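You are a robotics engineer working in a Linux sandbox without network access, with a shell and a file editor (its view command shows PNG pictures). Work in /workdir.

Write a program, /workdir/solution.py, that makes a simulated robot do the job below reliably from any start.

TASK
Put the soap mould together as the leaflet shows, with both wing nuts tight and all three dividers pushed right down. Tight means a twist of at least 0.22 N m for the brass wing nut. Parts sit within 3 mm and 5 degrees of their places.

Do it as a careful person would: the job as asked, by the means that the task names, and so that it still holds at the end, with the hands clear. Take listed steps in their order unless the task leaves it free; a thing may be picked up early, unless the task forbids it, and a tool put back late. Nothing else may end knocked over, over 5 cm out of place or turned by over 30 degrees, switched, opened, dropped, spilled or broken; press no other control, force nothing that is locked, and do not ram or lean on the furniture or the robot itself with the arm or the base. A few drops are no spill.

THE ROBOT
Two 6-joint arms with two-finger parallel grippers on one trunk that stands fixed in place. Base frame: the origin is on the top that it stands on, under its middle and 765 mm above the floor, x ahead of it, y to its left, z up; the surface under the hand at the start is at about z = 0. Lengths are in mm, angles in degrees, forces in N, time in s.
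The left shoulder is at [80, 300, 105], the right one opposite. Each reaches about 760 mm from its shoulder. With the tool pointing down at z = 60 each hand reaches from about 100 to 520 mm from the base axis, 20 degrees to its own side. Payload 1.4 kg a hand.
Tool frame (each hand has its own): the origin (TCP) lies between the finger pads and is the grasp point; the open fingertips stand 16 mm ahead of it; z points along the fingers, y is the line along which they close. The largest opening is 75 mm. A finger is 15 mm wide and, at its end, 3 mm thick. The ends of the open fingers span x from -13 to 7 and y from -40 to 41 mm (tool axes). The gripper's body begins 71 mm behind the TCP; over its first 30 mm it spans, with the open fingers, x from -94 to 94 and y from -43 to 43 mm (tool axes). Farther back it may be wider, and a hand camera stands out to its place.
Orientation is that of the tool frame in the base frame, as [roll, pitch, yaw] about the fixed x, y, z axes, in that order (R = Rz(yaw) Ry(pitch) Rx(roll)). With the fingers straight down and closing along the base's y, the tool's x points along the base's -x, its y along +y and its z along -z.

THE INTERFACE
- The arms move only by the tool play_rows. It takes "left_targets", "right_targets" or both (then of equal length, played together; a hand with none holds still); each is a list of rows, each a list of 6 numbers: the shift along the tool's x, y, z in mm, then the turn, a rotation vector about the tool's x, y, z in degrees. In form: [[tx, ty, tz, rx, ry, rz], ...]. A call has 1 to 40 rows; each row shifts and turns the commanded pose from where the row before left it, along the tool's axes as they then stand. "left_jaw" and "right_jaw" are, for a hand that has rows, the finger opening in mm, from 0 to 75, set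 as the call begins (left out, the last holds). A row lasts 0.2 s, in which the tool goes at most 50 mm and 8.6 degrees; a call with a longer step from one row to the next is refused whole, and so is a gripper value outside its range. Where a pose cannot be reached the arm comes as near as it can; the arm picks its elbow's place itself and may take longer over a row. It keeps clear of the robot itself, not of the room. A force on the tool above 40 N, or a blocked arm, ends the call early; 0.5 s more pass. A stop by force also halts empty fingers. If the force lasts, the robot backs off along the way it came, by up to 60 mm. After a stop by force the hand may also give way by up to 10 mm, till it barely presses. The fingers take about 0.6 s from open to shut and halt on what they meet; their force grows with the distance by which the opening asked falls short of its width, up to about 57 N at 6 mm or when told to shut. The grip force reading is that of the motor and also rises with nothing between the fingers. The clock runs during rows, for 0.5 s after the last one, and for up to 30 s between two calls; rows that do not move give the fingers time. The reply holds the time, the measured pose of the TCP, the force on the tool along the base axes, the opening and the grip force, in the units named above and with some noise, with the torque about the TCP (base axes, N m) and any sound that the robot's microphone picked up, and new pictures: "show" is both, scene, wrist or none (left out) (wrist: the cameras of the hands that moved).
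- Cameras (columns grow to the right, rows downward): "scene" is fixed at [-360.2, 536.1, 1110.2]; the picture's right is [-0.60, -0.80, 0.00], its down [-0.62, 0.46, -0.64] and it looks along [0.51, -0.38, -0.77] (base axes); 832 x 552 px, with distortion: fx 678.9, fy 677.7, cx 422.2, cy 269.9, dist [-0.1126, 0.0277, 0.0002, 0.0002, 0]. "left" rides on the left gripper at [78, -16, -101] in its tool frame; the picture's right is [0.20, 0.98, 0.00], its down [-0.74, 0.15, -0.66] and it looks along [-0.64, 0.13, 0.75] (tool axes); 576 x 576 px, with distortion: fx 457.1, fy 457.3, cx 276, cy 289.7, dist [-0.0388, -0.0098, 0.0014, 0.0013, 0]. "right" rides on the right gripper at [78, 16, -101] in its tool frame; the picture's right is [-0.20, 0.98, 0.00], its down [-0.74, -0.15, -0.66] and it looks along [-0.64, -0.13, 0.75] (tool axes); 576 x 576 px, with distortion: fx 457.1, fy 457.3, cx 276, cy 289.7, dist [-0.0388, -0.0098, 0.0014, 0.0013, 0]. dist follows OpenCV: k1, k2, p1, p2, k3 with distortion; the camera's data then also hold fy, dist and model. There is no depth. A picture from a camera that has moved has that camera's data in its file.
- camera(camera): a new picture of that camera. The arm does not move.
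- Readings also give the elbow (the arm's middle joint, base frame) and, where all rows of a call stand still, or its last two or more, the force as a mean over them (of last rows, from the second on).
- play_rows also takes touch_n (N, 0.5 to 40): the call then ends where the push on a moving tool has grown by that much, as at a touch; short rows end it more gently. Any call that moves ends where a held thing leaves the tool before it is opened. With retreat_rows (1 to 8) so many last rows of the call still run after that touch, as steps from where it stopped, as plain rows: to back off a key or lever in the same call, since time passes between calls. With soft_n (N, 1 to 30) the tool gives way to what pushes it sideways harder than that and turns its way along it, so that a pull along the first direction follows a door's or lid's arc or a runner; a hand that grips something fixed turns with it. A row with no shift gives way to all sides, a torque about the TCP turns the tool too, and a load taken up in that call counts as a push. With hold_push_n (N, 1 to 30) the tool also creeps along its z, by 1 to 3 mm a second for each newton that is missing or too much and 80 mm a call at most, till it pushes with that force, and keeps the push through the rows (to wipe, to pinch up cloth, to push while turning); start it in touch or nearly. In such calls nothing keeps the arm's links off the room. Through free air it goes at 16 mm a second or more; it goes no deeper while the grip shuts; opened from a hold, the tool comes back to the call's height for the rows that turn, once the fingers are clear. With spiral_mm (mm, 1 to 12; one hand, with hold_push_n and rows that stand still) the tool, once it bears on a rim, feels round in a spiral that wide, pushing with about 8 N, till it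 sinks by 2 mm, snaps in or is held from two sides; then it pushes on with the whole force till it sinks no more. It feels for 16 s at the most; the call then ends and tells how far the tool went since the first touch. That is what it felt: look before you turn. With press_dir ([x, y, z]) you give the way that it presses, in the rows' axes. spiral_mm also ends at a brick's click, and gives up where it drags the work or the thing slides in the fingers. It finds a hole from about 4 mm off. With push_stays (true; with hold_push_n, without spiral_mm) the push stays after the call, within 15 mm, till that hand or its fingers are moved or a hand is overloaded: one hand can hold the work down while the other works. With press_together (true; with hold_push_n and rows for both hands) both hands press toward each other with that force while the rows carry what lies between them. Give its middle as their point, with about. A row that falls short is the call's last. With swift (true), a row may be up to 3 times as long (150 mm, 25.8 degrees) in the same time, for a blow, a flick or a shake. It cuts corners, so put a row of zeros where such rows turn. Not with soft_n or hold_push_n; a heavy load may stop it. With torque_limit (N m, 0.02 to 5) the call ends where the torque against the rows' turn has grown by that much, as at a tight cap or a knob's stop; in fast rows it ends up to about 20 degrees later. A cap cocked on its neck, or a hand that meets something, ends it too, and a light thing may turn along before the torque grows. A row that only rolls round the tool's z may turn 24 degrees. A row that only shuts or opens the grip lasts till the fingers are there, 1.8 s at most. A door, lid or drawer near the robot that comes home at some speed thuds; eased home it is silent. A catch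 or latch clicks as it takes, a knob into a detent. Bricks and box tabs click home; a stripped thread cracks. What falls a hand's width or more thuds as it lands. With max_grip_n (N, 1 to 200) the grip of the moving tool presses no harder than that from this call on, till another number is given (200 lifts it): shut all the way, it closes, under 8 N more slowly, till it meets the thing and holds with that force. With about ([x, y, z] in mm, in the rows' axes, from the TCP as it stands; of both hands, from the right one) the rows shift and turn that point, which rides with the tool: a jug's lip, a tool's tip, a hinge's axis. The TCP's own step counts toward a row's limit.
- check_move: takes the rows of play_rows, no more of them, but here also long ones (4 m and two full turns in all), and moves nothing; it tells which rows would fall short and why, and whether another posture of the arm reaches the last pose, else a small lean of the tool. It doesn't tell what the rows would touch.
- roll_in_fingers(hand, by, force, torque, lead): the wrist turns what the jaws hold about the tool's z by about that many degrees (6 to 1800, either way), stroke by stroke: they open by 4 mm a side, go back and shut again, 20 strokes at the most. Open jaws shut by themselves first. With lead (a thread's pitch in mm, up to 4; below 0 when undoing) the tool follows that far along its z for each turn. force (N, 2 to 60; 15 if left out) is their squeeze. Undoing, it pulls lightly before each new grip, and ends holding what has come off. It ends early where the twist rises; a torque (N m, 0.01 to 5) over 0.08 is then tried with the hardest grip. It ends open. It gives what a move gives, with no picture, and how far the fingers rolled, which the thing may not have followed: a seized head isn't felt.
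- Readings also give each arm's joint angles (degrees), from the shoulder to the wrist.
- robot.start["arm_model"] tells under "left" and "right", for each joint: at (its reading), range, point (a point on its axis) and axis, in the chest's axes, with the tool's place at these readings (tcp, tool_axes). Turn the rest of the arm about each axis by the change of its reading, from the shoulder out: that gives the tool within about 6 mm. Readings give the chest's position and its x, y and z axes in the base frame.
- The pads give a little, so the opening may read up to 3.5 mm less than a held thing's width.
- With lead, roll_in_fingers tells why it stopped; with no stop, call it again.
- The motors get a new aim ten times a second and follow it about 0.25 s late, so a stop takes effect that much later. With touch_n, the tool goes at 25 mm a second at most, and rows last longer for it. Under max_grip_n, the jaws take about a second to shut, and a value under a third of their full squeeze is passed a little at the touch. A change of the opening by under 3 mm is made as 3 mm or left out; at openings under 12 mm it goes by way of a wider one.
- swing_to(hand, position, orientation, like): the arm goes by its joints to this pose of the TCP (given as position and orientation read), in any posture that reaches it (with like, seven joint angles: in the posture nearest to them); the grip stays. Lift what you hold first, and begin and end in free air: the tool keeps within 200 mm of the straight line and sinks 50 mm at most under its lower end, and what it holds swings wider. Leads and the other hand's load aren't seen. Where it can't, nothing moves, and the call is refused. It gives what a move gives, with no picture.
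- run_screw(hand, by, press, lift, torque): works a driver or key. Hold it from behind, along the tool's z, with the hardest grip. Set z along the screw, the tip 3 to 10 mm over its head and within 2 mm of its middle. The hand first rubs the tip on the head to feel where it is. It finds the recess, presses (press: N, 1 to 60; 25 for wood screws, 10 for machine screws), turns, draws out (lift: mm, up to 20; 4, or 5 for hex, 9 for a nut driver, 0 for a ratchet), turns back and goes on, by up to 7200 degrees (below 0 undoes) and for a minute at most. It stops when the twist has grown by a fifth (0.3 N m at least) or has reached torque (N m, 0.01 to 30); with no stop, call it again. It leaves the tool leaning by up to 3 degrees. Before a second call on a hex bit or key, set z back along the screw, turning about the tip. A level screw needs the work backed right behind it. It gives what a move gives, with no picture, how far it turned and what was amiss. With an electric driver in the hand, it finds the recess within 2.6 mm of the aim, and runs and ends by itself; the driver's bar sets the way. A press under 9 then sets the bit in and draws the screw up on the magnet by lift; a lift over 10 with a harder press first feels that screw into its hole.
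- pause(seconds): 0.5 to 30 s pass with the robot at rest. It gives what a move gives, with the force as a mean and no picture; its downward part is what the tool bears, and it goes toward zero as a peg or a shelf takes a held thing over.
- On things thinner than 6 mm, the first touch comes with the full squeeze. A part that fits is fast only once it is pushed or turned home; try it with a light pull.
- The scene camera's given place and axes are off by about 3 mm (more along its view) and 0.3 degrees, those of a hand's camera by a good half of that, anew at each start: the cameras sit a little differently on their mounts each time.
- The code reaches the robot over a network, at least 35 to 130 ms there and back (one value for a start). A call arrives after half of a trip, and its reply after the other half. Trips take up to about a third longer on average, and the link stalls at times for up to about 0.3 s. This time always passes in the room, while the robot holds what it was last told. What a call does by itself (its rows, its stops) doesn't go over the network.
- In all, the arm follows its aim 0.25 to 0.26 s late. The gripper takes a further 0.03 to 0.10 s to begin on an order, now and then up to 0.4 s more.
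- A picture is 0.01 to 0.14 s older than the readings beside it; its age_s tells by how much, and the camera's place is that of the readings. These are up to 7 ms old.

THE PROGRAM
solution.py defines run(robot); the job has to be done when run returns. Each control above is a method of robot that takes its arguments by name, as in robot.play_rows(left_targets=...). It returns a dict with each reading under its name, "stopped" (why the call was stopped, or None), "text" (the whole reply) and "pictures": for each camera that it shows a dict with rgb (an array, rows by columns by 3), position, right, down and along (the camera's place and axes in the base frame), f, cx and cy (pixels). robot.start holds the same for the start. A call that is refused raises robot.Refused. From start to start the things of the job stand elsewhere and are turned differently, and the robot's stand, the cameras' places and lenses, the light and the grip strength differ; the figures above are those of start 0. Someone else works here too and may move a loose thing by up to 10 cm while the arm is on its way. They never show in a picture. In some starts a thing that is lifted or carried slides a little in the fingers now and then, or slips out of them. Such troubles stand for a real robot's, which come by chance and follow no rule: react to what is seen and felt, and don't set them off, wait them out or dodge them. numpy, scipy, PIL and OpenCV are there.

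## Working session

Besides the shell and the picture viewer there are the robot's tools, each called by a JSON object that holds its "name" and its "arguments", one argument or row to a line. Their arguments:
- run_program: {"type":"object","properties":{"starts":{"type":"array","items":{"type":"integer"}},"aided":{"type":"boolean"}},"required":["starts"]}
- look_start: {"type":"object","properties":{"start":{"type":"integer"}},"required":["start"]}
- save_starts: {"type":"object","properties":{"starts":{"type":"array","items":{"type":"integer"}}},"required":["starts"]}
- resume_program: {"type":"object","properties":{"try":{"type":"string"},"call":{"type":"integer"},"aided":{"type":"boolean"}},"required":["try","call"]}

Start 0 reads:
time_s: 0.0
left_position: [398.6, 297.3, 134.5]
left_orientation: [-179.7, 0.1, -179.8]
left_force: [-1.4, -0.9, -0.8]
left_wrist_torque: [0.0, 0.0, 0.01]
left_opening: 75.0
left_grip_force: 0.0
left_joint angles: [0.2, 25.0, 0.0, 71.9, 83.0, 89.7, 0.5]
left_elbow: [191.0, 299.1, 343.8]
right_position: [396.9, -297.4, 132.0]
right_orientation: [179.7, -0.1, 179.7]
right_force: [-0.4, -0.2, 0.3]
right_wrist_torque: [0.03, 0.02, 0.02]
right_opening: 75.0
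right_grip_force: 0.0
right_joint angles: [0.2, 24.8, 0.0, 72.7, 82.6, 89.7, 0.5]
right_elbow: [190.9, -299.9, 345.1]
chest position: [0.1, -0.0, 105.0]
chest axes: [[1.0, 0.0, 0.0], [0.0, 1.0, 0.0], [0.0, 0.0, 1.0]]
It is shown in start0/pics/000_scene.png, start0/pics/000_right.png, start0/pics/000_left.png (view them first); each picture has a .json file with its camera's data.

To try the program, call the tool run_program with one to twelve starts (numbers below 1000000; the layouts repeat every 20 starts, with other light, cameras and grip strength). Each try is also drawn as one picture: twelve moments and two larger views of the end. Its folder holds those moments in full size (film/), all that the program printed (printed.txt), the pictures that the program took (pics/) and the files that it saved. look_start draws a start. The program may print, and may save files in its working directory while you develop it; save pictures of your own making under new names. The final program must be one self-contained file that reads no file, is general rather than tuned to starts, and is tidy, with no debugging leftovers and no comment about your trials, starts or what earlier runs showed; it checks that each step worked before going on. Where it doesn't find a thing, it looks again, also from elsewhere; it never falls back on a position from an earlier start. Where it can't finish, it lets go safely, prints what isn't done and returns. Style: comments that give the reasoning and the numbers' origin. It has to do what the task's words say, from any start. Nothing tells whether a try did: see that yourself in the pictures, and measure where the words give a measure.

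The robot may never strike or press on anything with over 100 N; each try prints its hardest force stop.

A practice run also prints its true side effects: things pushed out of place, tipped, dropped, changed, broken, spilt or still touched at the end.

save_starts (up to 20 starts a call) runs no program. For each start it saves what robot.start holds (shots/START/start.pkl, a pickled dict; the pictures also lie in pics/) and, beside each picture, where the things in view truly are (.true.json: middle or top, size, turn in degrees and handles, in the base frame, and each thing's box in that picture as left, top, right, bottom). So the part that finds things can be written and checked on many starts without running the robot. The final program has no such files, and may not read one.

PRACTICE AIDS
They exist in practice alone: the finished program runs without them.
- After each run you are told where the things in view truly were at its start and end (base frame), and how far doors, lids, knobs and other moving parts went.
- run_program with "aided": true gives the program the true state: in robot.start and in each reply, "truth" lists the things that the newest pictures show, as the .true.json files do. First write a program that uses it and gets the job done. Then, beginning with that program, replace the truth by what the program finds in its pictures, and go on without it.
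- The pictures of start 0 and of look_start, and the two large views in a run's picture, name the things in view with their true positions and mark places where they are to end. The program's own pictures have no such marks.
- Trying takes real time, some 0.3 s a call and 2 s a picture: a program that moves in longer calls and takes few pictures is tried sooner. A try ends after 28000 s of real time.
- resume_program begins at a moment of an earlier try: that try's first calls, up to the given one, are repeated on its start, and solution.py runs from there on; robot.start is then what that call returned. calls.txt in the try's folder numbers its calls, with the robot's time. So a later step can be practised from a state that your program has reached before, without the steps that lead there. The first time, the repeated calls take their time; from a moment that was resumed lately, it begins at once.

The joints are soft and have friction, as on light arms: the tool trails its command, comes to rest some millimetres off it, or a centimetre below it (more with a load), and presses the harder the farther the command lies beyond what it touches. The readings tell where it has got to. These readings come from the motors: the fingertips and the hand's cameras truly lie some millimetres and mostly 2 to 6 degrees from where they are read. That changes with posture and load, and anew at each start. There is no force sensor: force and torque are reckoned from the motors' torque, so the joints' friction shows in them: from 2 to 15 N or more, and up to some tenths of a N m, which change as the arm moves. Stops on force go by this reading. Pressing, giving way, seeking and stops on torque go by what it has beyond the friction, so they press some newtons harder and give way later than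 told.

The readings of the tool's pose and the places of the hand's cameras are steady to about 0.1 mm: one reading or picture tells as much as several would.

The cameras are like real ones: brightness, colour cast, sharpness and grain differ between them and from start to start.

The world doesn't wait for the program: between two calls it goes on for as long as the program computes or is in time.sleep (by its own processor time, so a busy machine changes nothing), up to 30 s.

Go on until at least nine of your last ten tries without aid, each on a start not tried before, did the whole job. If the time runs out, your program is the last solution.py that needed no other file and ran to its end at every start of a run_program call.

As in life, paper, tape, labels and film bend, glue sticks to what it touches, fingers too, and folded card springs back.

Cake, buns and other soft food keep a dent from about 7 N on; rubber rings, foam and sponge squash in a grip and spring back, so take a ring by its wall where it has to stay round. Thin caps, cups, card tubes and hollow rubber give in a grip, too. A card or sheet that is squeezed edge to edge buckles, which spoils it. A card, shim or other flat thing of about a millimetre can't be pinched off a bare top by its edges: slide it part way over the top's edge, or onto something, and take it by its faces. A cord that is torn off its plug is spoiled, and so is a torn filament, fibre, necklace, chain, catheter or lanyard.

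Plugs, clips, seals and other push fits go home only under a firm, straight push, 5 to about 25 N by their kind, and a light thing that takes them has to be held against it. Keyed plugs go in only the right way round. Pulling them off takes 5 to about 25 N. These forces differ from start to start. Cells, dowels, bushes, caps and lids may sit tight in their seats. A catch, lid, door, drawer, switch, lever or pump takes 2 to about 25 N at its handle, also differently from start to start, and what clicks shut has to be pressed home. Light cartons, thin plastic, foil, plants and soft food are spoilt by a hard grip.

```bash
cd /workdir; ls -laR . | head -50; cat start0/pics/*.json; nproc; free -g; python3 -c "import cv2, scipy, numpy; print(cv2.__version__, scipy.__version__, numpy.__version__)"; python3 --version; pip list 2>/dev/null
```

```text
.:
total 16
drwxr-xr-x  4 agent agent 4096 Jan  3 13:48 .
drwxr-xr-x 22 root  root  4096 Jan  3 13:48 ..
drwxr-xr-x  2 agent agent 4096 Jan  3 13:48 pics
drwxr-xr-x  3 agent agent 4096 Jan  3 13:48 start0

./pics:
total 8
drwxr-xr-x 2 agent agent 4096 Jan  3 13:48 .
drwxr-xr-x 4 agent agent 4096 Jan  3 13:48 ..

./start0:
total 12
drwxr-xr-x 3 agent agent 4096 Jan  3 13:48 .
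drwxr-xr-x 4 agent agent 4096 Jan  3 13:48 ..
drwxr-xr-x 2 agent agent 4096 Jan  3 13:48 pics

./start0/pics:
total 1588
drwxr-xr-x 2 agent agent   4096 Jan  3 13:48 .
drwxr-xr-x 3 agent agent   4096 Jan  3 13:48 ..
-rw-r--r-- 1 agent agent    275 Jan  1  1970 000_left.json
-rw-r--r-- 1 agent agent 367710 Jan  1  1970 000_left.png
-rw-r--r-- 1 agent agent    275 Jan  1  1970 000_right.json
-rw-r--r-- 1 agent agent 438129 Jan  1  1970 000_right.png
-rw-r--r-- 1 agent agent    276 Jan  1  1970 000_scene.json
-rw-r--r-- 1 agent agent 796624 Jan  1  1970 000_scene.png
{"position": [321.4, 282.0, 234.1], "right": [-0.2056, 0.9786, -0.0068], "down": [0.7358, 0.1591, 0.6582], "along": [0.6453, 0.1303, -0.7528], "f": 457.1, "cx": 276.0, "cy": 289.7, "fy": 457.3, "dist": [-0.0388, -0.0098, 0.0014, 0.0013, 0], "model": "radial", "age_s": 0.038}{"position": [319.4, -282.1, 233.4], "right": [0.2089, 0.978, 0.0051], "down": [0.7384, -0.1611, 0.6548], "along": [0.6412, -0.1331, -0.7558], "f": 457.1, "cx": 276.0, "cy": 289.7, "fy": 457.3, "dist": [-0.0388, -0.0098, 0.0014, 0.0013, 0], "model": "radial", "age_s": 0.046}{"position": [-360.2, 536.1, 1110.2], "right": [-0.5985, -0.8011, 0.0], "down": [-0.6171, 0.4611, -0.6376], "along": [0.5108, -0.3817, -0.7703], "f": 678.9, "cx": 422.2, "cy": 269.9, "fy": 677.7, "dist": [-0.1126, 0.0277, 0.0002, 0.0002, 0], "model": "radial", "age_s": 0.024}2
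               total        used        free      shared  buff/cache   available
Mem:               3           0           3           0           0           3
Swap:              0           0           0
4.12.0 1.16.1 2.3.5
Python 3.13.15
```

View /workdir/start0/pics/000_scene.png

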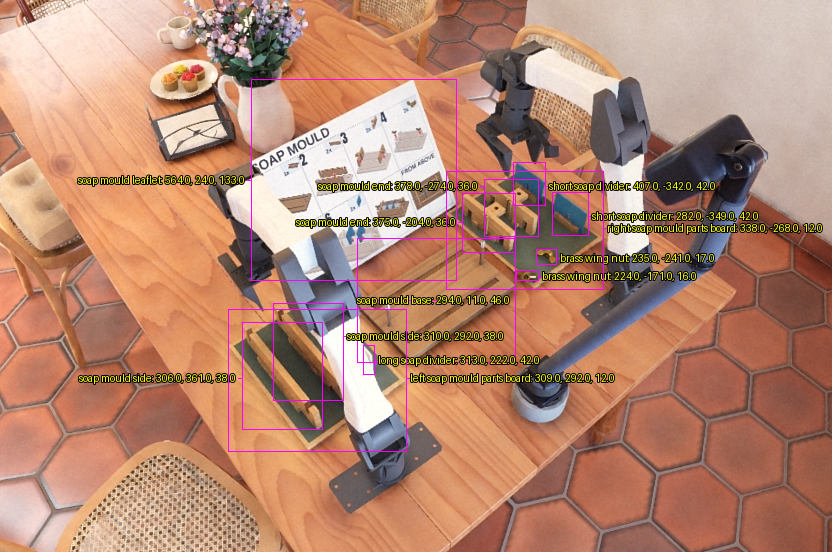

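View /workdir/start0/pics/000_right.png

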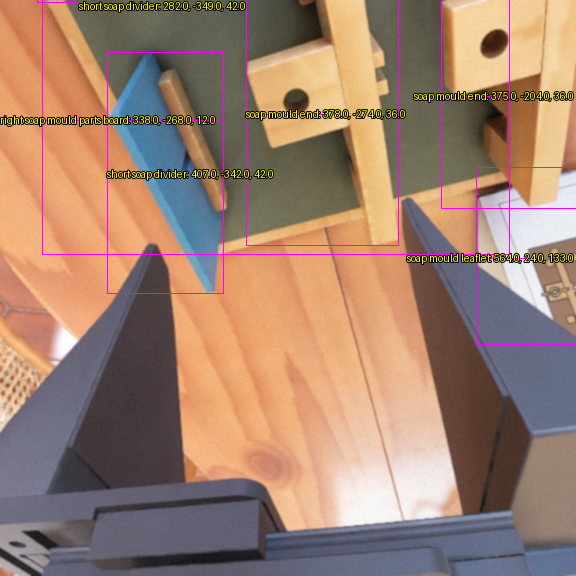

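View /workdir/start0/pics/000_left.png

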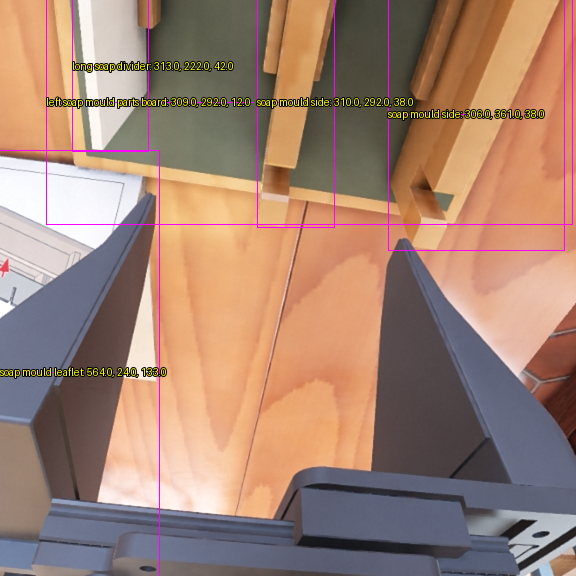

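{"name": "save_starts", "arguments": {
  "starts": [0,1,2,3,4,5,6,7,8,9,10,11,12,13,14,15,16,17,18,19]
}}

```text
shots/0: start.pkl, pics/000_scene.true.json, pics/000_right.true.json, pics/000_left.true.json
shots/1: start.pkl, pics/000_scene.true.json, pics/000_right.true.json, pics/000_left.true.json
shots/2: start.pkl, pics/000_scene.true.json, pics/000_right.true.json, pics/000_left.true.json
shots/3: start.pkl, pics/000_scene.true.json, pics/000_right.true.json, pics/000_left.true.json
shots/4: start.pkl, pics/000_scene.true.json, pics/000_right.true.json, pics/000_left.true.json
shots/5: start.pkl, pics/000_scene.true.json, pics/000_right.true.json, pics/000_left.true.json
shots/6: start.pkl, pics/000_scene.true.json, pics/000_right.true.json, pics/000_left.true.json
shots/7: start.pkl, pics/000_scene.true.json, pics/000_right.true.json, pics/000_left.true.json
shots/8: start.pkl, pics/000_scene.true.json, pics/000_right.true.json, pics/000_left.true.json
shots/9: start.pkl, pics/000_scene.true.json, pics/000_right.true.json, pics/000_left.true.json
shots/10: start.pkl, pics/000_scene.true.json, pics/000_right.true.json, pics/000_left.true.json
shots/11: start.pkl, pics/000_scene.true.json, pics/000_right.true.json, pics/000_left.true.json
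shots/12: start.pkl, pics/000_scene.true.json, pics/000_right.true.json, pics/000_left.true.json
shots/13: start.pkl, pics/000_scene.true.json, pics/000_right.true.json, pics/000_left.true.json
shots/14: start.pkl, pics/000_scene.true.json, pics/000_right.true.json, pics/000_left.true.json
shots/15: start.pkl, pics/000_scene.true.json, pics/000_right.true.json, pics/000_left.true.json
shots/16: start.pkl, pics/000_scene.true.json, pics/000_right.true.json, pics/000_left.true.json
shots/17: start.pkl, pics/000_scene.true.json, pics/000_right.true.json, pics/000_left.true.json
shots/18: start.pkl, pics/000_scene.true.json, pics/000_right.true.json, pics/000_left.true.json
shots/19: start.pkl, pics/000_scene.true.json, pics/000_right.true.json, pics/000_left.true.json
```

```bash
cd /workdir; ls shots/0 shots/0/pics; cat shots/0/pics/000_scene.true.json; echo; python3 -c "
import pickle
d=pickle.load(open('shots/0/start.pkl','rb'))
for k,v in d.items():
    if k=='pictures':
        for c,p in v.items(): print(c,{a:(b if a!='rgb' else b.shape) for a,b in p.items()})
    else: print(k,':',v)
"
```

```text
shots/0:
pics
start.pkl

shots/0/pics:
000_left.json
000_left.png
000_left.true.json
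000_right.json
000_right.png
000_right.true.json
000_scene.json
000_scene.png
000_scene.true.json
{"time_s": 0.0, "things": [{"name": "soap mould base", "centre": [294.0, 11.0, 46.0], "size": [280.0, 170.0, 92.0], "yaw": -87.0, "tilt": 0, "foot_top_z": [0.0, 92.0], "box": [357, 238, 515, 362]}, {"name": "soap mould side", "centre": [306.0, 361.0, 38.0], "size": [240.0, 12.0, 60.0], "yaw": 3.0, "tilt": 0, "foot_top_z": [8.0, 68.0], "box": [242, 322, 322, 429]}, {"name": "soap mould end", "centre": [375.0, -204.0, 36.0], "size": [47.0, 150.0, 56.0], "yaw": -87.0, "tilt": 0, "foot_top_z": [8.0, 64.0], "box": [462, 193, 515, 252]}, {"name": "short soap divider", "centre": [282.0, -349.0, 42.0], "size": [89.0, 4.0, 68.0], "yaw": 3.0, "tilt": 0, "foot_top_z": [8.0, 76.0], "box": [552, 192, 588, 235]}, {"name": "soap mould side", "centre": [310.0, 292.0, 38.0], "size": [240.0, 12.0, 60.0], "yaw": 3.0, "tilt": 0, "foot_top_z": [8.0, 68.0], "box": [273, 303, 343, 400]}, {"name": "soap mould end", "centre": [378.0, -274.0, 36.0], "size": [47.0, 150.0, 56.0], "yaw": -87.0, "tilt": 0, "foot_top_z": [8.0, 64.0], "box": [484, 179, 538, 236]}, {"name": "short soap divider", "centre": [407.0, -342.0, 42.0], "size": [89.0, 4.0, 68.0], "yaw": 3.0, "tilt": 0, "foot_top_z": [8.0, 76.0], "box": [513, 162, 545, 205]}, {"name": "long soap divider", "centre": [313.0, 222.0, 42.0], "size": [185.0, 4.0, 68.0], "yaw": 3.0, "tilt": 0, "foot_top_z": [8.0, 76.0], "box": [363, 345, 374, 374]}, {"name": "brass wing nut", "centre": [224.0, -171.0, 16.0], "size": [46.0, 18.0, 23.0], "yaw": 41.0, "tilt": 117, "foot_top_z": [2.0, 29.0], "box": [516, 270, 538, 280]}, {"name": "brass wing nut", "centre": [235.0, -241.0, 17.0], "size": [46.0, 18.0, 23.0], "yaw": -167.0, "tilt": 90, "foot_top_z": [8.0, 26.0],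 "box": [536, 249, 556, 264]}, {"name": "right soap mould parts board", "centre": [338.0, -268.0, 12.0], "size": [220.0, 280.0, 24.0], "yaw": -87.0, "tilt": 0, "foot_top_z": [0.0, 24.0], "box": [446, 171, 603, 289]}, {"name": "left soap mould parts board", "centre": [309.0, 292.0, 12.0], "size": [220.0, 280.0, 24.0], "yaw": -87.0, "tilt": 0, "foot_top_z": [0.0, 24.0], "box": [228, 309, 406, 451]}, {"name": "soap mould leaflet", "centre": [564.0, 24.0, 133.0], "size": [420.0, 193.0, 265.0], "yaw": -86.0, "tilt": 0, "foot_top_z": [0.0, 265.0], "box": [251, 79, 456, 280]}]}
stopped : None
text : time_s: 0.0
left_position: [398.6, 297.3, 134.5]
left_orientation: [-179.7, 0.1, -179.8]
left_force: [-1.4, -0.9, -0.8]
left_wrist_torque: [0.0, 0.0, 0.01]
left_opening: 75.0
left_grip_force: 0.0
left_joint angles: [0.2, 25.0, 0.0, 71.9, 83.0, 89.7, 0.5]
left_elbow: [191.0, 299.1, 343.8]
right_position: [396.9, -297.4, 132.0]
right_orientation: [179.7, -0.1, 179.7]
right_force: [-0.4, -0.2, 0.3]
right_wrist_torque: [0.03, 0.02, 0.02]
right_opening: 75.0
right_grip_force: 0.0
right_joint angles: [0.2, 24.8, 0.0, 72.7, 82.6, 89.7, 0.5]
right_elbow: [190.9, -299.9, 345.1]
chest position: [0.1, -0.0, 105.0]
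chest axes: [[1.0, 0.0, 0.0], [0.0, 1.0, 0.0], [0.0, 0.0, 1.0]]
time_s : 0.0
left_position : [398.6, 297.3, 134.5]
left_orientation : [-179.7, 0.1, -179.8]
left_force : [-1.4, -0.9, -0.8]
left_wrist_torque : [0.0, 0.0, 0.01]
left_opening : 75.0
left_grip_force : 0.0
left_joint angles : [0.2, 25.0, 0.0, 71.9, 83.0, 89.7, 0.5]
left_elbow : [191.0, 299.1, 343.8]
right_position : [396.9, -297.4, 132.0]
right_orientation : [179.7, -0.1, 179.7]
right_force : [-0.4, -0.2, 0.3]
right_wrist_torque : [0.03, 0.02, 0.02]
right_opening : 75.0
right_grip_force : 0.0
right_joint angles : [0.2, 24.8, 0.0, 72.7, 82.6, 89.7, 0.5]
right_elbow : [190.9, -299.9, 345.1]
chest position : [0.1, -0.0, 105.0]
chest axes : [[1.0, 0.0, 0.0], [0.0, 1.0, 0.0], [0.0, 0.0, 1.0]]
scene {'position': array([-360.2,  536.1, 1110.2]), 'right': array([-0.5985, -0.8011,  0.    ]), 'down': array([-0.6171,  0.4611, -0.6376]), 'along': array([ 0.5108, -0.3817, -0.7703]), 'f': 678.9, 'cx': 422.2, 'cy': 269.9, 'fy': 677.7, 'dist': array([-0.1126,  0.0277,  0.0002,  0.0002,  0.    ]), 'model': 'radial', 'age_s': 0.024, 'rgb': (552, 832, 3)}
right {'position': array([ 319.4, -282.1,  233.4]), 'right': array([0.2089, 0.978 , 0.0051]), 'down': array([ 0.7384, -0.1611,  0.6548]), 'along': array([ 0.6412, -0.1331, -0.7558]), 'f': 457.1, 'cx': 276.0, 'cy': 289.7, 'fy': 457.3, 'dist': array([-0.0388, -0.0098,  0.0014,  0.0013,  0.    ]), 'model': 'radial', 'age_s': 0.046, 'rgb': (576, 576, 3)}
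left {'position': array([321.4, 282. , 234.1]), 'right': array([-0.2056,  0.9786, -0.0068]), 'down': array([0.7358, 0.1591, 0.6582]), 'along': array([ 0.6453,  0.1303, -0.7528]), 'f': 457.1, 'cx': 276.0, 'cy': 289.7, 'fy': 457.3, 'dist': array([-0.0388, -0.0098,  0.0014,  0.0013,  0.    ]), 'model': 'radial', 'age_s': 0.038, 'rgb': (576, 576, 3)}
arm_model : {'left': {'at': [0.24, 24.96, 0.0, 71.88, 83.02, 89.65, 0.49], 'range': [[-148.0, 173.0], [-88.0, 118.0], [0.0, 0.0], [2.0, 175.0], [-88.0, 88.0], [2.0, 178.0], [-118.0, 118.0]], 'point': [[60.0, 300.0, -40.9], [80.0, 299.9, 0.0], [80.0, 299.9, 0.0], [191.4, 299.4, 239.4], [441.8, 298.4, 269.8], [481.5, 298.2, 195.8], [442.1, 298.2, 160.5]], 'axis': [[0.0, 0.0, -1.0], [0.0042, 1.0, 0.0], [0.0, 0.0, 0.0], [0.0042, 1.0, 0.0], [0.0042, 1.0, 0.0], [1.0, -0.0042, 0.0024], [-0.0024, 0.006, 1.0]], 'slides': [False, False, False, False, False, False, False], 'tcp': [398.4, 297.2, 29.4], 'tool_axes': [[-1.0, -0.0043, -0.0024], [-0.0043, 1.0, -0.0061], [0.0024, -0.006, -1.0]]}, 'right': {'at': [0.2, 24.79, 0.0, 72.72, 82.63, 89.68, 0.46], 'range': [[-148.0, 173.0], [-88.0, 118.0], [0.0, 0.0], [2.0, 175.0], [-88.0, 88.0], [2.0, 178.0], [-118.0, 118.0]], 'point': [[60.0, -300.0, -40.9], [80.0, -299.9, 0.0], [80.0, -299.9, 0.0], [190.7, -299.5, 239.7], [441.4, -298.6, 267.2], [480.7, -298.5, 193.1], [441.2, -298.5, 157.9]], 'axis': [[0.0, 0.0, 1.0], [-0.0035, 1.0, 0.0], [0.0, 0.0, 0.0], [-0.0035, 1.0, 0.0], [-0.0035, 1.0, 0.0], [-1.0, -0.0035, 0.0023], [-0.0023, 0.0056, -1.0]], 'slides': [False, False, False, False, False, False, False], 'tcp': [396.9, -297.5, 27.0], 'tool_axes': [[-1.0, 0.0044, 0.0024], [0.0045, 1.0, 0.0056], [-0.0023, 0.0056, -1.0]]}}
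```

View /workdir/shots/0/pics/000_scene.png

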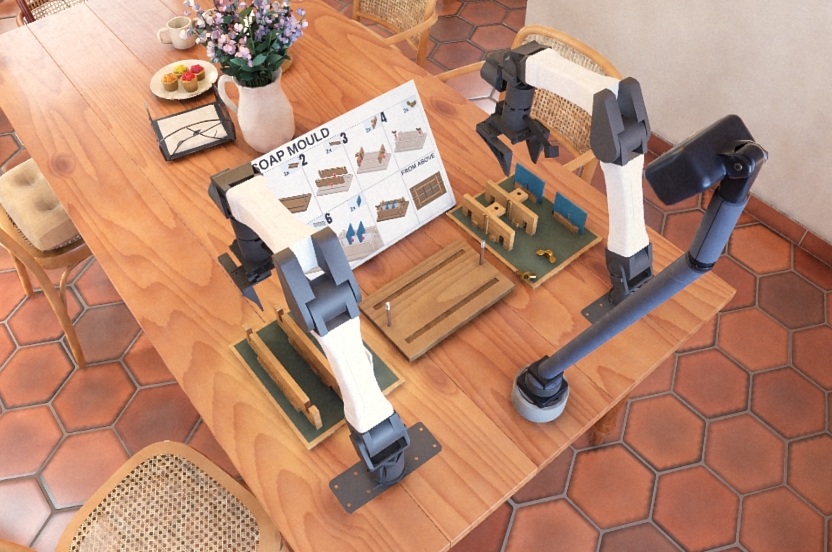

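```bash
cd /workdir; mkdir -p v; python3 -c "
import cv2,json,numpy as np
im=cv2.imread('shots/0/pics/000_scene.png')
cv2.imwrite('v/a.png',cv2.resize(im[70:380,220:620],None,fx=3.5,fy=3.5,interpolation=cv2.INTER_CUBIC))
for g in range(0,20,4):
    ims=[cv2.imread(f'shots/{s}/pics/000_scene.png') for s in range(g,g+4)]
    cv2.imwrite(f'v/m{g}.png',np.vstack([np.hstack(ims[:2]),np.hstack(ims[2:])]))
import pickle
for s in range(20):
    t=json.load(open(f'shots/{s}/pics/000_scene.true.json'))
    d=pickle.load(open(f'shots/{s}/start.pkl','rb'))
    print(s,d['pictures']['scene']['position'],d['pictures']['scene']['f'],d['left_position'],d['right_position'],d['chest position'])
    for th in sorted(t['things'],key=lambda a:a['name']):
        print('   ',th['name'],th['centre'],th['size'],th['yaw'],th['tilt'])
" > v/list.txt; head -75 v/list.txt
```

```text
0 [-360.2  536.1 1110.2] 678.9 [398.6, 297.3, 134.5] [396.9, -297.4, 132.0] [0.1, -0.0, 105.0]
    brass wing nut [224.0, -171.0, 16.0] [46.0, 18.0, 23.0] 41.0 117
    brass wing nut [235.0, -241.0, 17.0] [46.0, 18.0, 23.0] -167.0 90
    left soap mould parts board [309.0, 292.0, 12.0] [220.0, 280.0, 24.0] -87.0 0
    long soap divider [313.0, 222.0, 42.0] [185.0, 4.0, 68.0] 3.0 0
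    right soap mould parts board [338.0, -268.0, 12.0] [220.0, 280.0, 24.0] -87.0 0
    short soap divider [282.0, -349.0, 42.0] [89.0, 4.0, 68.0] 3.0 0
    short soap divider [407.0, -342.0, 42.0] [89.0, 4.0, 68.0] 3.0 0
    soap mould base [294.0, 11.0, 46.0] [280.0, 170.0, 92.0] -87.0 0
    soap mould end [375.0, -204.0, 36.0] [47.0, 150.0, 56.0] -87.0 0
    soap mould end [378.0, -274.0, 36.0] [47.0, 150.0, 56.0] -87.0 0
    soap mould leaflet [564.0, 24.0, 133.0] [420.0, 193.0, 265.0] -86.0 0
    soap mould side [306.0, 361.0, 38.0] [240.0, 12.0, 60.0] 3.0 0
    soap mould side [310.0, 292.0, 38.0] [240.0, 12.0, 60.0] 3.0 0
1 [-931.3 1347.4 1352.5] 678.9 [396.7, 297.2, 132.3] [397.8, -297.7, 131.1] [-0.1, -0.1, 105.0]
    brass wing nut [226.0, -175.0, 17.0] [46.0, 18.0, 23.0] -88.0 90
    brass wing nut [218.0, -264.0, 17.0] [46.0, 18.0, 23.0] 167.0 90
    left soap mould parts board [356.0, 328.0, 12.0] [220.0, 280.0, 24.0] -91.0 0
    long soap divider [356.0, 258.0, 42.0] [185.0, 4.0, 68.0] -1.0 0
    nativity scene ground [345.0, 378.0, -209.0] [280.0, 190.0, 22.0] 0.0 0
    right soap mould parts board [347.0, -227.0, 12.0] [220.0, 280.0, 24.0] -90.0 0
    short soap divider [286.0, -305.0, 42.0] [89.0, 4.0, 68.0] 0.0 0
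    short soap divider [411.0, -305.0, 42.0] [89.0, 4.0, 68.0] 0.0 0
    soap mould base [318.0, 54.0, 46.0] [280.0, 170.0, 92.0] -90.0 0
    soap mould end [387.0, -165.0, 36.0] [47.0, 150.0, 56.0] -90.0 0
    soap mould end [387.0, -235.0, 36.0] [47.0, 150.0, 56.0] -90.0 0
    soap mould leaflet [593.0, 45.0, 133.0] [420.0, 193.0, 265.0] -90.0 0
    soap mould side [357.0, 398.0, 38.0] [240.0, 12.0, 60.0] -1.0 0
    soap mould side [356.0, 328.0, 38.0] [240.0, 12.0, 60.0] -1.0 0
2 [-368.4  767.4 1505.5] 678.9 [399.1, 297.0, 121.9] [396.9, -297.6, 132.1] [-0.1, -0.1, 105.1]
    brass wing nut [238.0, -157.0, 20.0] [46.0, 18.0, 23.0] -87.0 0
    brass wing nut [212.0, -254.0, 17.0] [46.0, 18.0, 23.0] -36.0 90
    left soap mould parts board [336.0, 336.0, 12.0] [220.0, 280.0, 24.0] -90.0 0
    long soap divider [337.0, 266.0, 42.0] [185.0, 4.0, 68.0] 0.0 0
    right soap mould parts board [337.0, -216.0, 12.0] [220.0, 280.0, 24.0] -87.0 0
    short soap divider [282.0, -297.0, 42.0] [89.0, 4.0, 68.0] 3.0 0
    short soap divider [407.0, -290.0, 42.0] [89.0, 4.0, 68.0] 3.0 0
    soap mould base [308.0, 56.0, 46.0] [280.0, 170.0, 92.0] -90.0 0
    soap mould end [373.0, -152.0, 36.0] [47.0, 150.0, 56.0] -87.0 0
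    soap mould end [378.0, -222.0, 36.0] [47.0, 150.0, 56.0] -87.0 0
    soap mould leaflet [578.0, 57.0, 133.0] [420.0, 193.0, 265.0] -89.0 0
    soap mould side [336.0, 406.0, 38.0] [240.0, 12.0, 60.0] 0.0 0
    soap mould side [336.0, 336.0, 38.0] [240.0, 12.0, 60.0] 0.0 0
3 [-302.7  982.4 1386.3] 678.9 [397.1, 297.0, 137.7] [397.2, -297.1, 129.9] [-0.0, -0.0, 105.2]
    brass wing nut [178.0, -157.0, 17.0] [46.0, 18.0, 23.0] 118.0 90
    brass wing nut [209.0, -283.0, 17.0] [46.0, 18.0, 23.0] -95.0 90
    left soap mould parts board [303.0, 302.0, 12.0] [220.0, 280.0, 24.0] -89.0 0
    long soap divider [305.0, 232.0, 42.0] [185.0, 4.0, 68.0] 1.0 0
    right soap mould parts board [285.0, -255.0, 12.0] [220.0, 280.0, 24.0] -90.0 0
    short soap divider [224.0, -333.0, 42.0] [89.0, 4.0, 68.0] 0.0 0
    short soap divider [349.0, -334.0, 42.0] [89.0, 4.0, 68.0] 0.0 0
    soap mould base [266.0, 25.0, 46.0] [280.0, 170.0, 92.0] -90.0 0
    soap mould end [335.0, -170.0, 36.0] [47.0, 150.0, 56.0] -85.0 0
    soap mould end [324.0, -264.0, 36.0] [47.0, 150.0, 56.0] -90.0 0
    soap mould leaflet [549.0, 27.0, 133.0] [420.0, 193.0, 265.0] -88.0 0
    soap mould side [302.0, 372.0, 38.0] [240.0, 12.0, 60.0] 1.0 0
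    soap mould side [304.0, 302.0, 38.0] [240.0, 12.0, 60.0] 1.0 0
4 [  76.7   66.8 1049.3] 622.5 [399.1, 297.2, 110.3] [398.6, -297.4, 130.8] [0.1, 0.0, 105.1]
    brass wing nut [211.0, -150.0, 17.0] [46.0, 18.0, 23.0] -59.0 90
    brass wing nut [197.0, -288.0, 17.0] [46.0, 18.0, 23.0] -171.0 90
    left soap mould parts board [358.0, 305.0, 12.0] [220.0, 280.0, 24.0] -94.0 0
    long soap divider [353.0, 235.0, 42.0] [185.0, 4.0, 68.0] -4.0 0
    right soap mould parts board [315.0, -253.0, 12.0] [220.0, 280.0, 24.0] -94.0 0
    short soap divider [249.0, -327.0, 42.0] [89.0, 4.0, 68.0] -4.0 0
    short soap divider [373.0, -336.0, 42.0] [89.0, 4.0, 68.0] -4.0 0
    soap mould base [307.0, 28.0, 46.0] [280.0, 170.0, 92.0] -94.0 0
    soap mould end [359.0, -195.0, 36.0] [47.0, 150.0, 56.0] -94.0 0
    soap mould end [354.0, -265.0, 36.0] [47.0, 150.0, 56.0] -94.0 0
    soap mould leaflet [576.0, 7.0, 133.0] [420.0, 193.0, 265.0] -93.0 0
    soap mould side [364.0, 375.0, 38.0] [240.0, 12.0, 60.0] -4.0 0
    soap mould side [358.0, 305.0, 38.0] [240.0, 12.0, 60.0] -4.0 0
5 [-220.9  740.  1029.1] 678.9 [398.4, 297.5, 135.1] [397.6, -297.4, 132.3] [0.0, -0.1, 105.2]
    brass wing nut [171.0, -197.0, 17.0] [46.0, 18.0, 23.0] -159.0 90
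    brass wing nut [195.0, -275.0, 17.0] [46.0, 18.0, 23.0] -117.0 90
    left soap mould parts board [415.0, 258.0, 12.0] [220.0, 280.0, 24.0] -99.0 0
```

View /workdir/v/a.png

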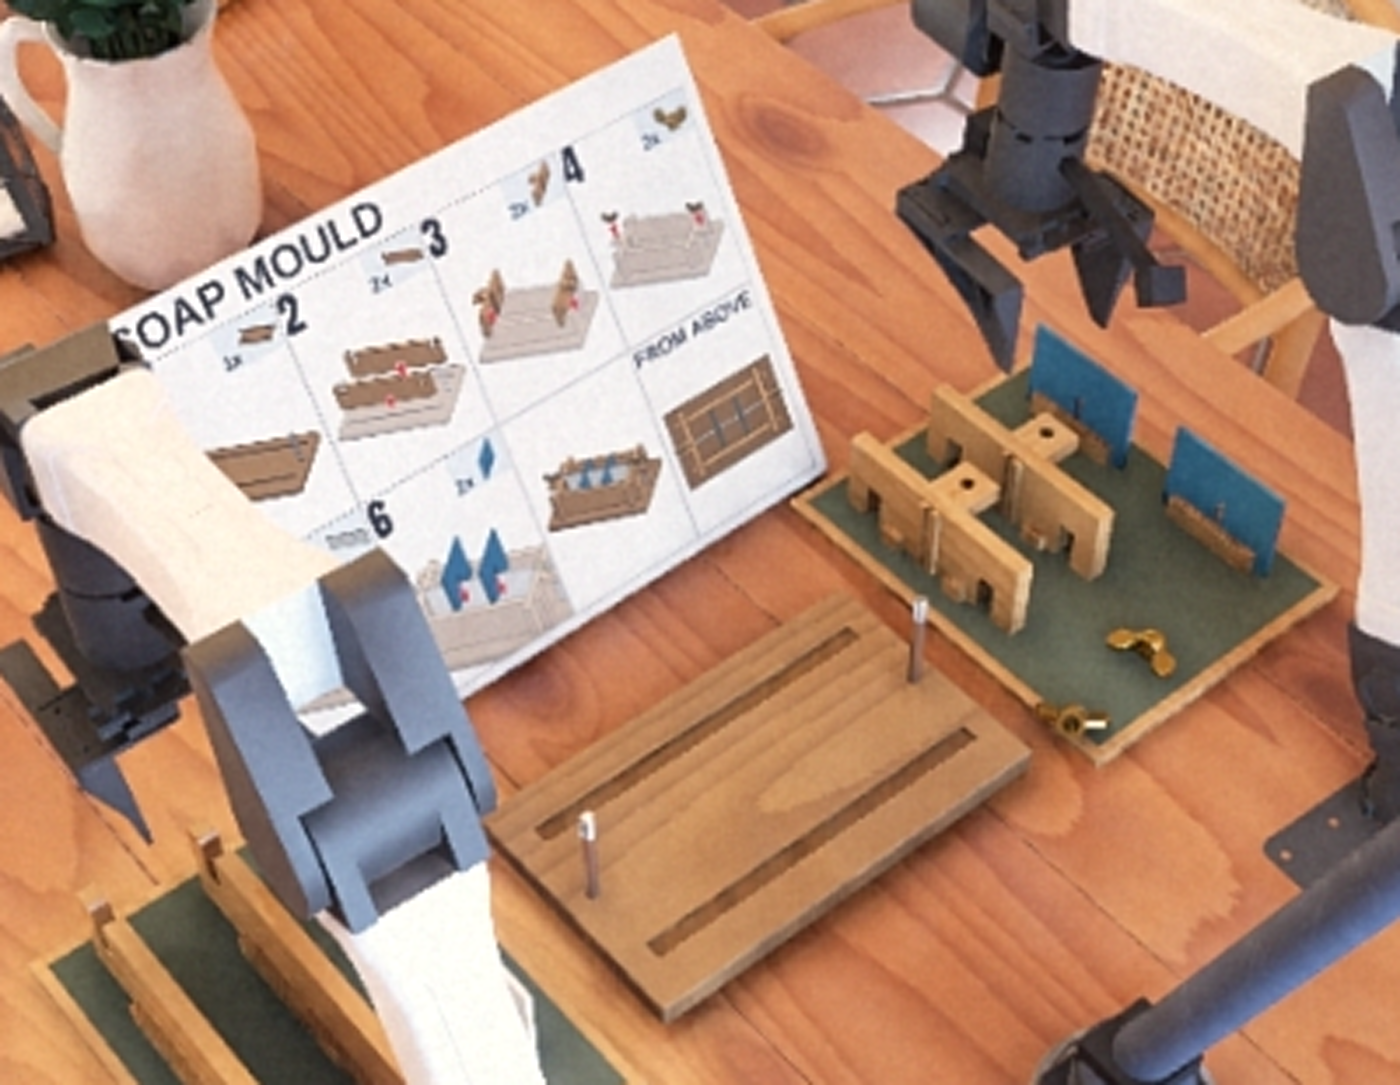

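View /workdir/v/m0.png

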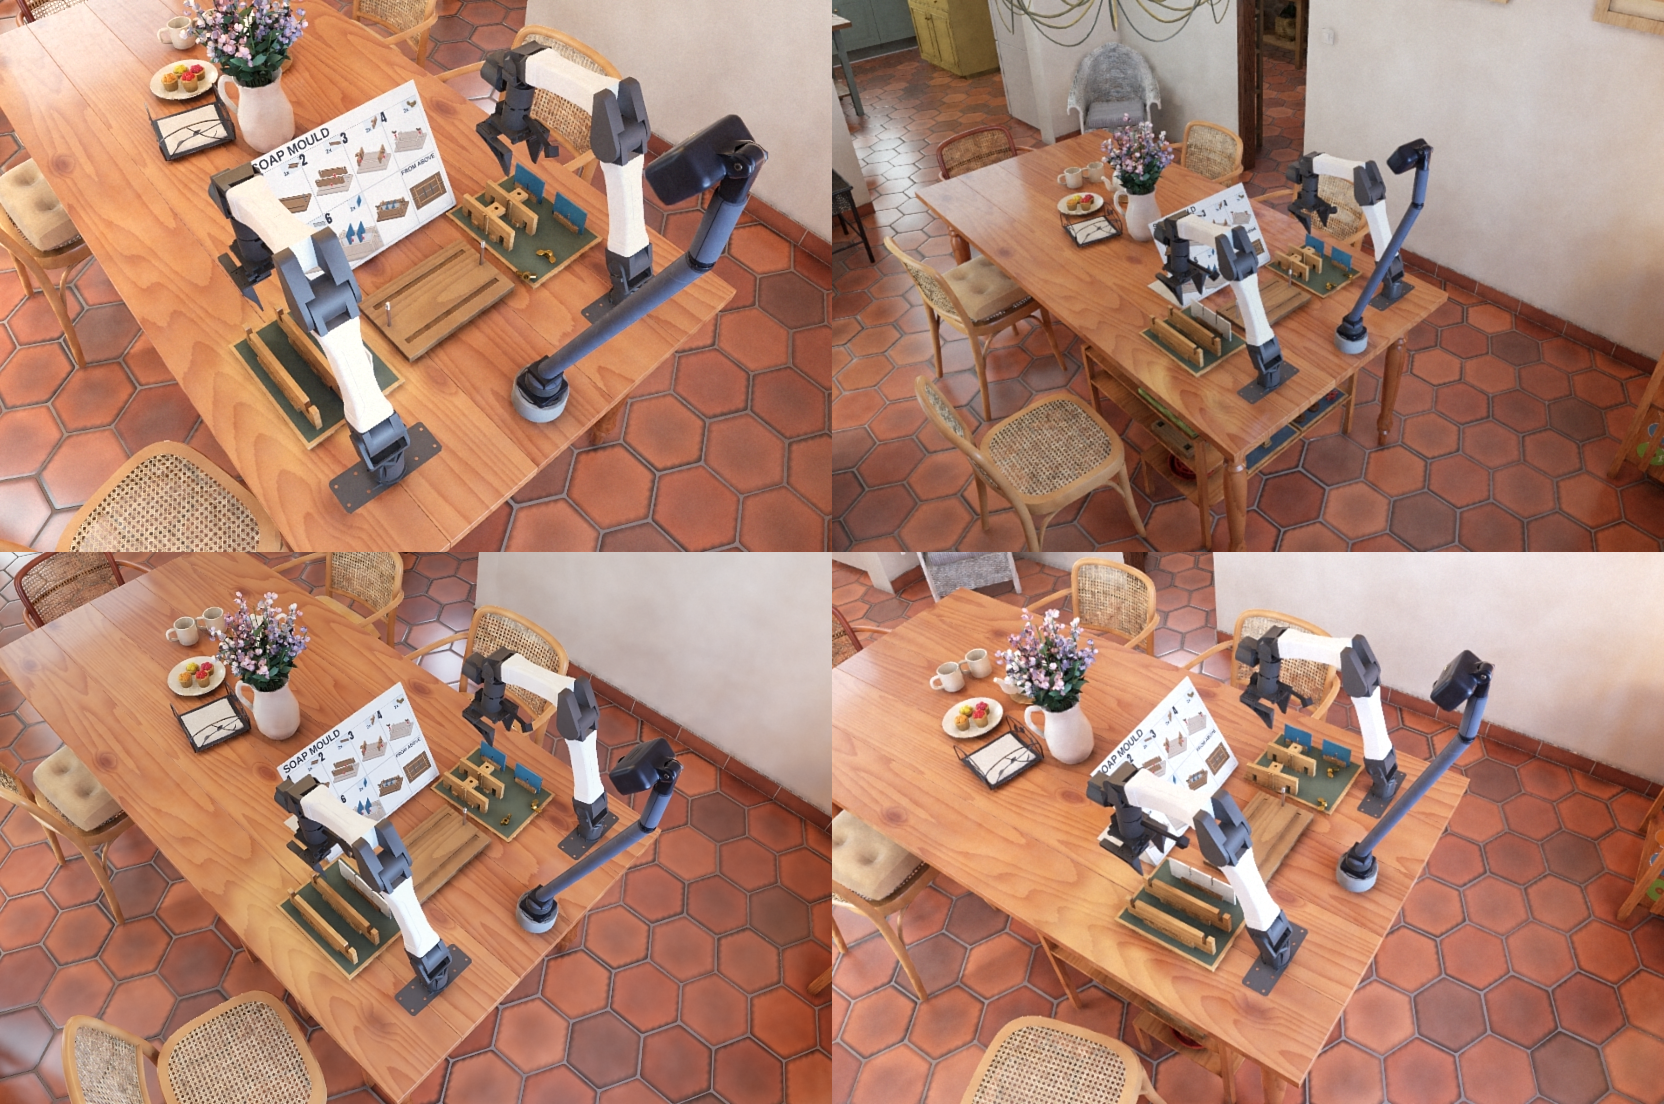

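```bash
cd /workdir; python3 -c "
import json,pickle
for s in range(20):
    t=json.load(open(f'shots/{s}/pics/000_scene.true.json'))['things']
    d=pickle.load(open(f'shots/{s}/start.pkl','rb'))
    print(s,'cam',d['pictures']['scene']['position'],d['pictures']['scene']['f'],d['pictures']['scene']['rgb'].shape, 'L',d['left_position'],'R',d['right_position'], d['pictures']['left']['f'],d['pictures']['left']['rgb'].shape)
    ab={'brass wing nut':'nut','left soap mould parts board':'LB','right soap mould parts board':'RB','long soap divider':'long','short soap divider':'sh','soap mould base':'BASE','soap mould end':'end','soap mould leaflet':'leaf','soap mould side':'side'}
    print('   ',' '.join('%s(%d,%d,%d|%d%s)'%(ab.get(th['name'],th['name']),*th['centre'],th['yaw'],(' t%d'%th['tilt'] if th['tilt'] else '')) for th in sorted(t,key=lambda a:a['name'])))
"
```

```text
0 cam [-360.2  536.1 1110.2] 678.9 (552, 832, 3) L [398.6, 297.3, 134.5] R [396.9, -297.4, 132.0] 457.1 (576, 576, 3)
    nut(224,-171,16|41 t117) nut(235,-241,17|-167 t90) LB(309,292,12|-87) long(313,222,42|3) RB(338,-268,12|-87) sh(282,-349,42|3) sh(407,-342,42|3) BASE(294,11,46|-87) end(375,-204,36|-87) end(378,-274,36|-87) leaf(564,24,133|-86) side(306,361,38|3) side(310,292,38|3)
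1 cam [-931.3 1347.4 1352.5] 678.9 (552, 832, 3) L [396.7, 297.2, 132.3] R [397.8, -297.7, 131.1] 457.1 (576, 576, 3)
    nut(226,-175,17|-88 t90) nut(218,-264,17|167 t90) LB(356,328,12|-91) long(356,258,42|-1) nativity scene ground(345,378,-209|0) RB(347,-227,12|-90) sh(286,-305,42|0) sh(411,-305,42|0) BASE(318,54,46|-90) end(387,-165,36|-90) end(387,-235,36|-90) leaf(593,45,133|-90) side(357,398,38|-1) side(356,328,38|-1)
2 cam [-368.4  767.4 1505.5] 678.9 (552, 832, 3) L [399.1, 297.0, 121.9] R [396.9, -297.6, 132.1] 457.1 (576, 576, 3)
    nut(238,-157,20|-87) nut(212,-254,17|-36 t90) LB(336,336,12|-90) long(337,266,42|0) RB(337,-216,12|-87) sh(282,-297,42|3) sh(407,-290,42|3) BASE(308,56,46|-90) end(373,-152,36|-87) end(378,-222,36|-87) leaf(578,57,133|-89) side(336,406,38|0) side(336,336,38|0)
3 cam [-302.7  982.4 1386.3] 678.9 (552, 832, 3) L [397.1, 297.0, 137.7] R [397.2, -297.1, 129.9] 457.1 (576, 576, 3)
    nut(178,-157,17|118 t90) nut(209,-283,17|-95 t90) LB(303,302,12|-89) long(305,232,42|1) RB(285,-255,12|-90) sh(224,-333,42|0) sh(349,-334,42|0) BASE(266,25,46|-90) end(335,-170,36|-85) end(324,-264,36|-90) leaf(549,27,133|-88) side(302,372,38|1) side(304,302,38|1)
4 cam [  76.7   66.8 1049.3] 622.5 (552, 832, 3) L [399.1, 297.2, 110.3] R [398.6, -297.4, 130.8] 457.1 (576, 576, 3)
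    nut(211,-150,17|-59 t90) nut(197,-288,17|-171 t90) LB(358,305,12|-94) long(353,235,42|-4) RB(315,-253,12|-94) sh(249,-327,42|-4) sh(373,-336,42|-4) BASE(307,28,46|-94) end(359,-195,36|-94) end(354,-265,36|-94) leaf(576,7,133|-93) side(364,375,38|-4) side(358,305,38|-4)
5 cam [-220.9  740.  1029.1] 678.9 (552, 832, 3) L [398.4, 297.5, 135.1] R [397.6, -297.4, 132.3] 457.1 (576, 576, 3)
    nut(171,-197,17|-159 t90) nut(195,-275,17|-117 t90) LB(415,258,12|-99) long(403,189,42|-9) RB(299,-286,12|-98) sh(229,-354,42|-8) sh(352,-372,42|-8) BASE(309,-4,46|-98) end(347,-230,36|-98) end(337,-300,36|-98) leaf(606,-58,133|-98) side(426,327,38|-9) side(415,258,38|-9)
6 cam [-137.9 -310.   914.2] 678.9 (552, 832, 3) L [399.0, 297.1, 121.9] R [398.8, -297.9, 131.3] 457.1 (576, 576, 3)
    nut(151,-113,16|103 t117) nut(203,-198,17|-62 t90) LB(263,362,12|-88) long(266,292,42|2) RB(281,-198,12|-88) sh(349,-274,42|2) BASE(251,83,46|-83) end(319,-135,36|-88) end(322,-205,36|-88) leaf(512,90,133|-87) side(261,432,38|2) side(263,362,38|2)
7 cam [-518.7 -831.4 1294.1] 678.9 (552, 832, 3) L [396.0, 296.9, 132.4] R [398.5, -297.3, 131.2] 457.1 (576, 576, 3)
    nut(195,-134,16|44 t117) LB(378,342,12|-95) long(372,272,42|-5) RB(321,-216,12|-93) sh(257,-290,42|-3) sh(382,-297,42|-3) BASE(306,66,46|-93) end(364,-157,36|-93) end(360,-226,36|-93) leaf(594,43,133|-94) side(384,412,38|-5) side(378,342,38|-5)
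8 cam [ -320.1 -1010.8  1290.4] 678.9 (552, 832, 3) L [398.2, 297.1, 133.4] R [398.7, -297.3, 131.0] 457.1 (576, 576, 3)
    nut(239,-251,17|-108 t90) LB(311,324,12|-85) long(317,254,42|5) RB(345,-230,12|-85) sh(292,-312,42|5) sh(416,-302,42|5) BASE(293,47,46|-85) end(380,-165,36|-85) end(386,-235,36|-85) leaf(573,64,133|-84) side(306,393,38|5) side(311,324,38|5)
9 cam [-183.3 -346.5  863.5] 665.6 (552, 832, 3) L [397.4, 297.2, 131.9] R [398.6, -297.3, 131.0] 457.1 (576, 576, 3)
    nut(145,-70,17|160 t90) nut(164,-201,17|-179 t90) LB(295,382,12|-93) long(292,312,42|-3) RB(269,-177,12|-93) sh(205,-253,42|-3) sh(330,-258,42|-3) BASE(252,104,46|-93) end(312,-118,36|-93) end(309,-188,36|-93) leaf(522,91,133|-92) side(298,452,38|-3) side(295,382,38|-3)
10 cam [  43.1 -107.5 1026.2] 678.9 (552, 832, 3) L [398.1, 297.0, 132.1] R [398.7, -296.9, 131.1] 457.1 (576, 576, 3)
    nut(206,-144,9|34 t90) nut(275,-175,17|-51 t90) LB(360,360,12|-88) long(362,290,42|2) RB(361,-201,12|-85) sh(308,-284,42|5) sh(432,-273,42|5) BASE(310,70,46|-85) end(395,-136,36|-85) end(401,-206,36|-85) leaf(610,89,133|-87) side(357,430,38|2) side(360,360,38|2)
11 cam [-198.6 -985.8  585.7] 678.9 (552, 832, 3) L [398.9, 297.4, 131.6] R [398.1, -297.3, 131.0] 457.1 (576, 576, 3)
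    nut(240,-138,17|62 t90) nut(207,-209,20|-98) LB(381,342,12|-98) long(372,272,42|-8) plain gauze panel(419,-213,-305|-98) right nativity scene parts board(309,-133,-201|-98) RB(302,-213,12|-98) sh(232,-282,42|-8) sh(356,-299,42|-8) BASE(312,69,46|-98) end(351,-158,36|-98) end(341,-227,36|-98) leaf(580,30,133|-97) side(392,411,38|-8) side(382,342,38|-8)
12 cam [ -605.8 -1271.9  1580.3] 678.9 (552, 832, 3) L [399.8, 297.1, 117.2] R [398.3, -297.4, 131.0] 457.1 (576, 576, 3)
    nut(186,-137,9|164 t90) LB(372,342,12|-94) long(367,272,42|-4) RB(332,-215,12|-92) sh(269,-291,42|-2) sh(394,-295,42|-2) BASE(315,62,46|-89) end(374,-155,36|-92) end(372,-225,36|-92) leaf(592,46,133|-93) side(377,412,38|-4) side(372,342,38|-4)
13 cam [-154.7 -460.5  792. ] 675.2 (552, 832, 3) L [397.8, 297.5, 132.2] R [398.1, -297.3, 131.0] 457.1 (576, 576, 3)
    nut(171,-77,17|-142 t90) nut(167,-161,17|43 t90) LB(291,416,12|-87) long(295,346,42|3) RB(280,-141,12|-88) sh(223,-220,42|2) sh(348,-217,42|2) BASE(256,128,46|-89) end(319,-78,36|-88) end(321,-148,36|-88) leaf(546,148,133|-86) side(288,486,38|3) side(292,416,38|3)
14 cam [-600.4 -883.5 1200. ] 678.9 (552, 832, 3) L [399.4, 297.2, 106.8] R [397.8, -297.1, 131.1] 457.1 (576, 576, 3)
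    nut(214,-107,20|-93) LB(379,373,12|-94) long(374,303,42|-4) RB(305,-177,12|-93) sh(241,-251,42|-3) sh(366,-258,42|-3) BASE(289,106,46|-94) end(349,-118,36|-93) end(345,-187,36|-93) leaf(599,77,133|-93) side(384,443,38|-4) side(379,373,38|-4)
15 cam [ -56.9 -348.4  897.1] 665.7 (552, 832, 3) L [398.5, 297.0, 131.5] R [399.1, -297.4, 130.7] 457.1 (576, 576, 3)
    nut(201,-92,17|-153 t90) nut(221,-197,17|15 t90) LB(378,363,12|-97) long(370,294,42|-7) RB(299,-189,12|-95) sh(357,-273,42|-5) BASE(295,93,46|-95) end(345,-132,36|-95) end(338,-201,36|-95) leaf(584,57,133|-96) side(386,433,38|-7) side(378,363,38|-7)
16 cam [-429.9  833.3  901.2] 678.9 (552, 832, 3) L [398.3, 297.9, 134.6] R [398.4, -297.1, 131.1] 457.1 (576, 576, 3)
    nut(191,-98,17|-100 t90) nut(224,-175,17|-99 t90) LB(318,363,12|-90) long(318,293,42|0) RB(297,-188,12|-90) sh(237,-266,42|0) sh(362,-266,42|0) BASE(267,91,46|-90) end(337,-126,36|-90) end(337,-196,36|-90) leaf(556,81,133|-89) side(319,433,38|0) side(318,363,38|0)
17 cam [-861.4 1443.5 1289.6] 678.9 (552, 832, 3) L [398.8, 296.9, 119.2] R [397.2, -298.0, 131.4] 457.1 (576, 576, 3)
    nut(203,-169,17|-62 t90) nut(244,-237,17|-55 t90) LB(301,299,12|-85) long(308,230,42|5) nativity scene ground(289,349,-209|6) RB(352,-253,12|-84) sh(300,-336,42|6) sh(424,-324,42|6) BASE(295,23,46|-84) end(386,-188,36|-84) end(392,-257,36|-84) leaf(567,43,133|-83) side(295,369,38|5) side(302,299,38|5)
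18 cam [-161.6 -261.   873.8] 656.4 (552, 832, 3) L [399.9, 296.9, 114.1] R [398.7, -297.4, 131.0] 457.1 (576, 576, 3)
    nut(160,-108,9|-96 t131) nut(233,-166,17|101 t90) LB(367,355,12|-97) long(359,285,42|-7) RB(302,-202,12|-97) sh(233,-272,42|-7) sh(357,-287,42|-7) BASE(305,80,46|-97) end(349,-145,36|-97) end(340,-215,36|-97) leaf(573,48,133|-96) side(375,424,38|-7) side(367,355,38|-7)
19 cam [ -695.7 -1255.4  1554.9] 678.9 (552, 832, 3) L [396.7, 297.0, 132.1] R [398.0, -297.2, 131.1] 457.1 (576, 576, 3)
    nut(160,-139,17|161 t90) LB(341,347,12|-94) long(336,277,42|-4) RB(291,-203,12|-95) sh(224,-276,42|-5) sh(349,-287,42|-5) BASE(286,79,46|-95) end(336,-146,36|-95) end(330,-215,36|-95) leaf(561,51,133|-93) side(346,417,38|-4) side(341,347,38|-4)
```

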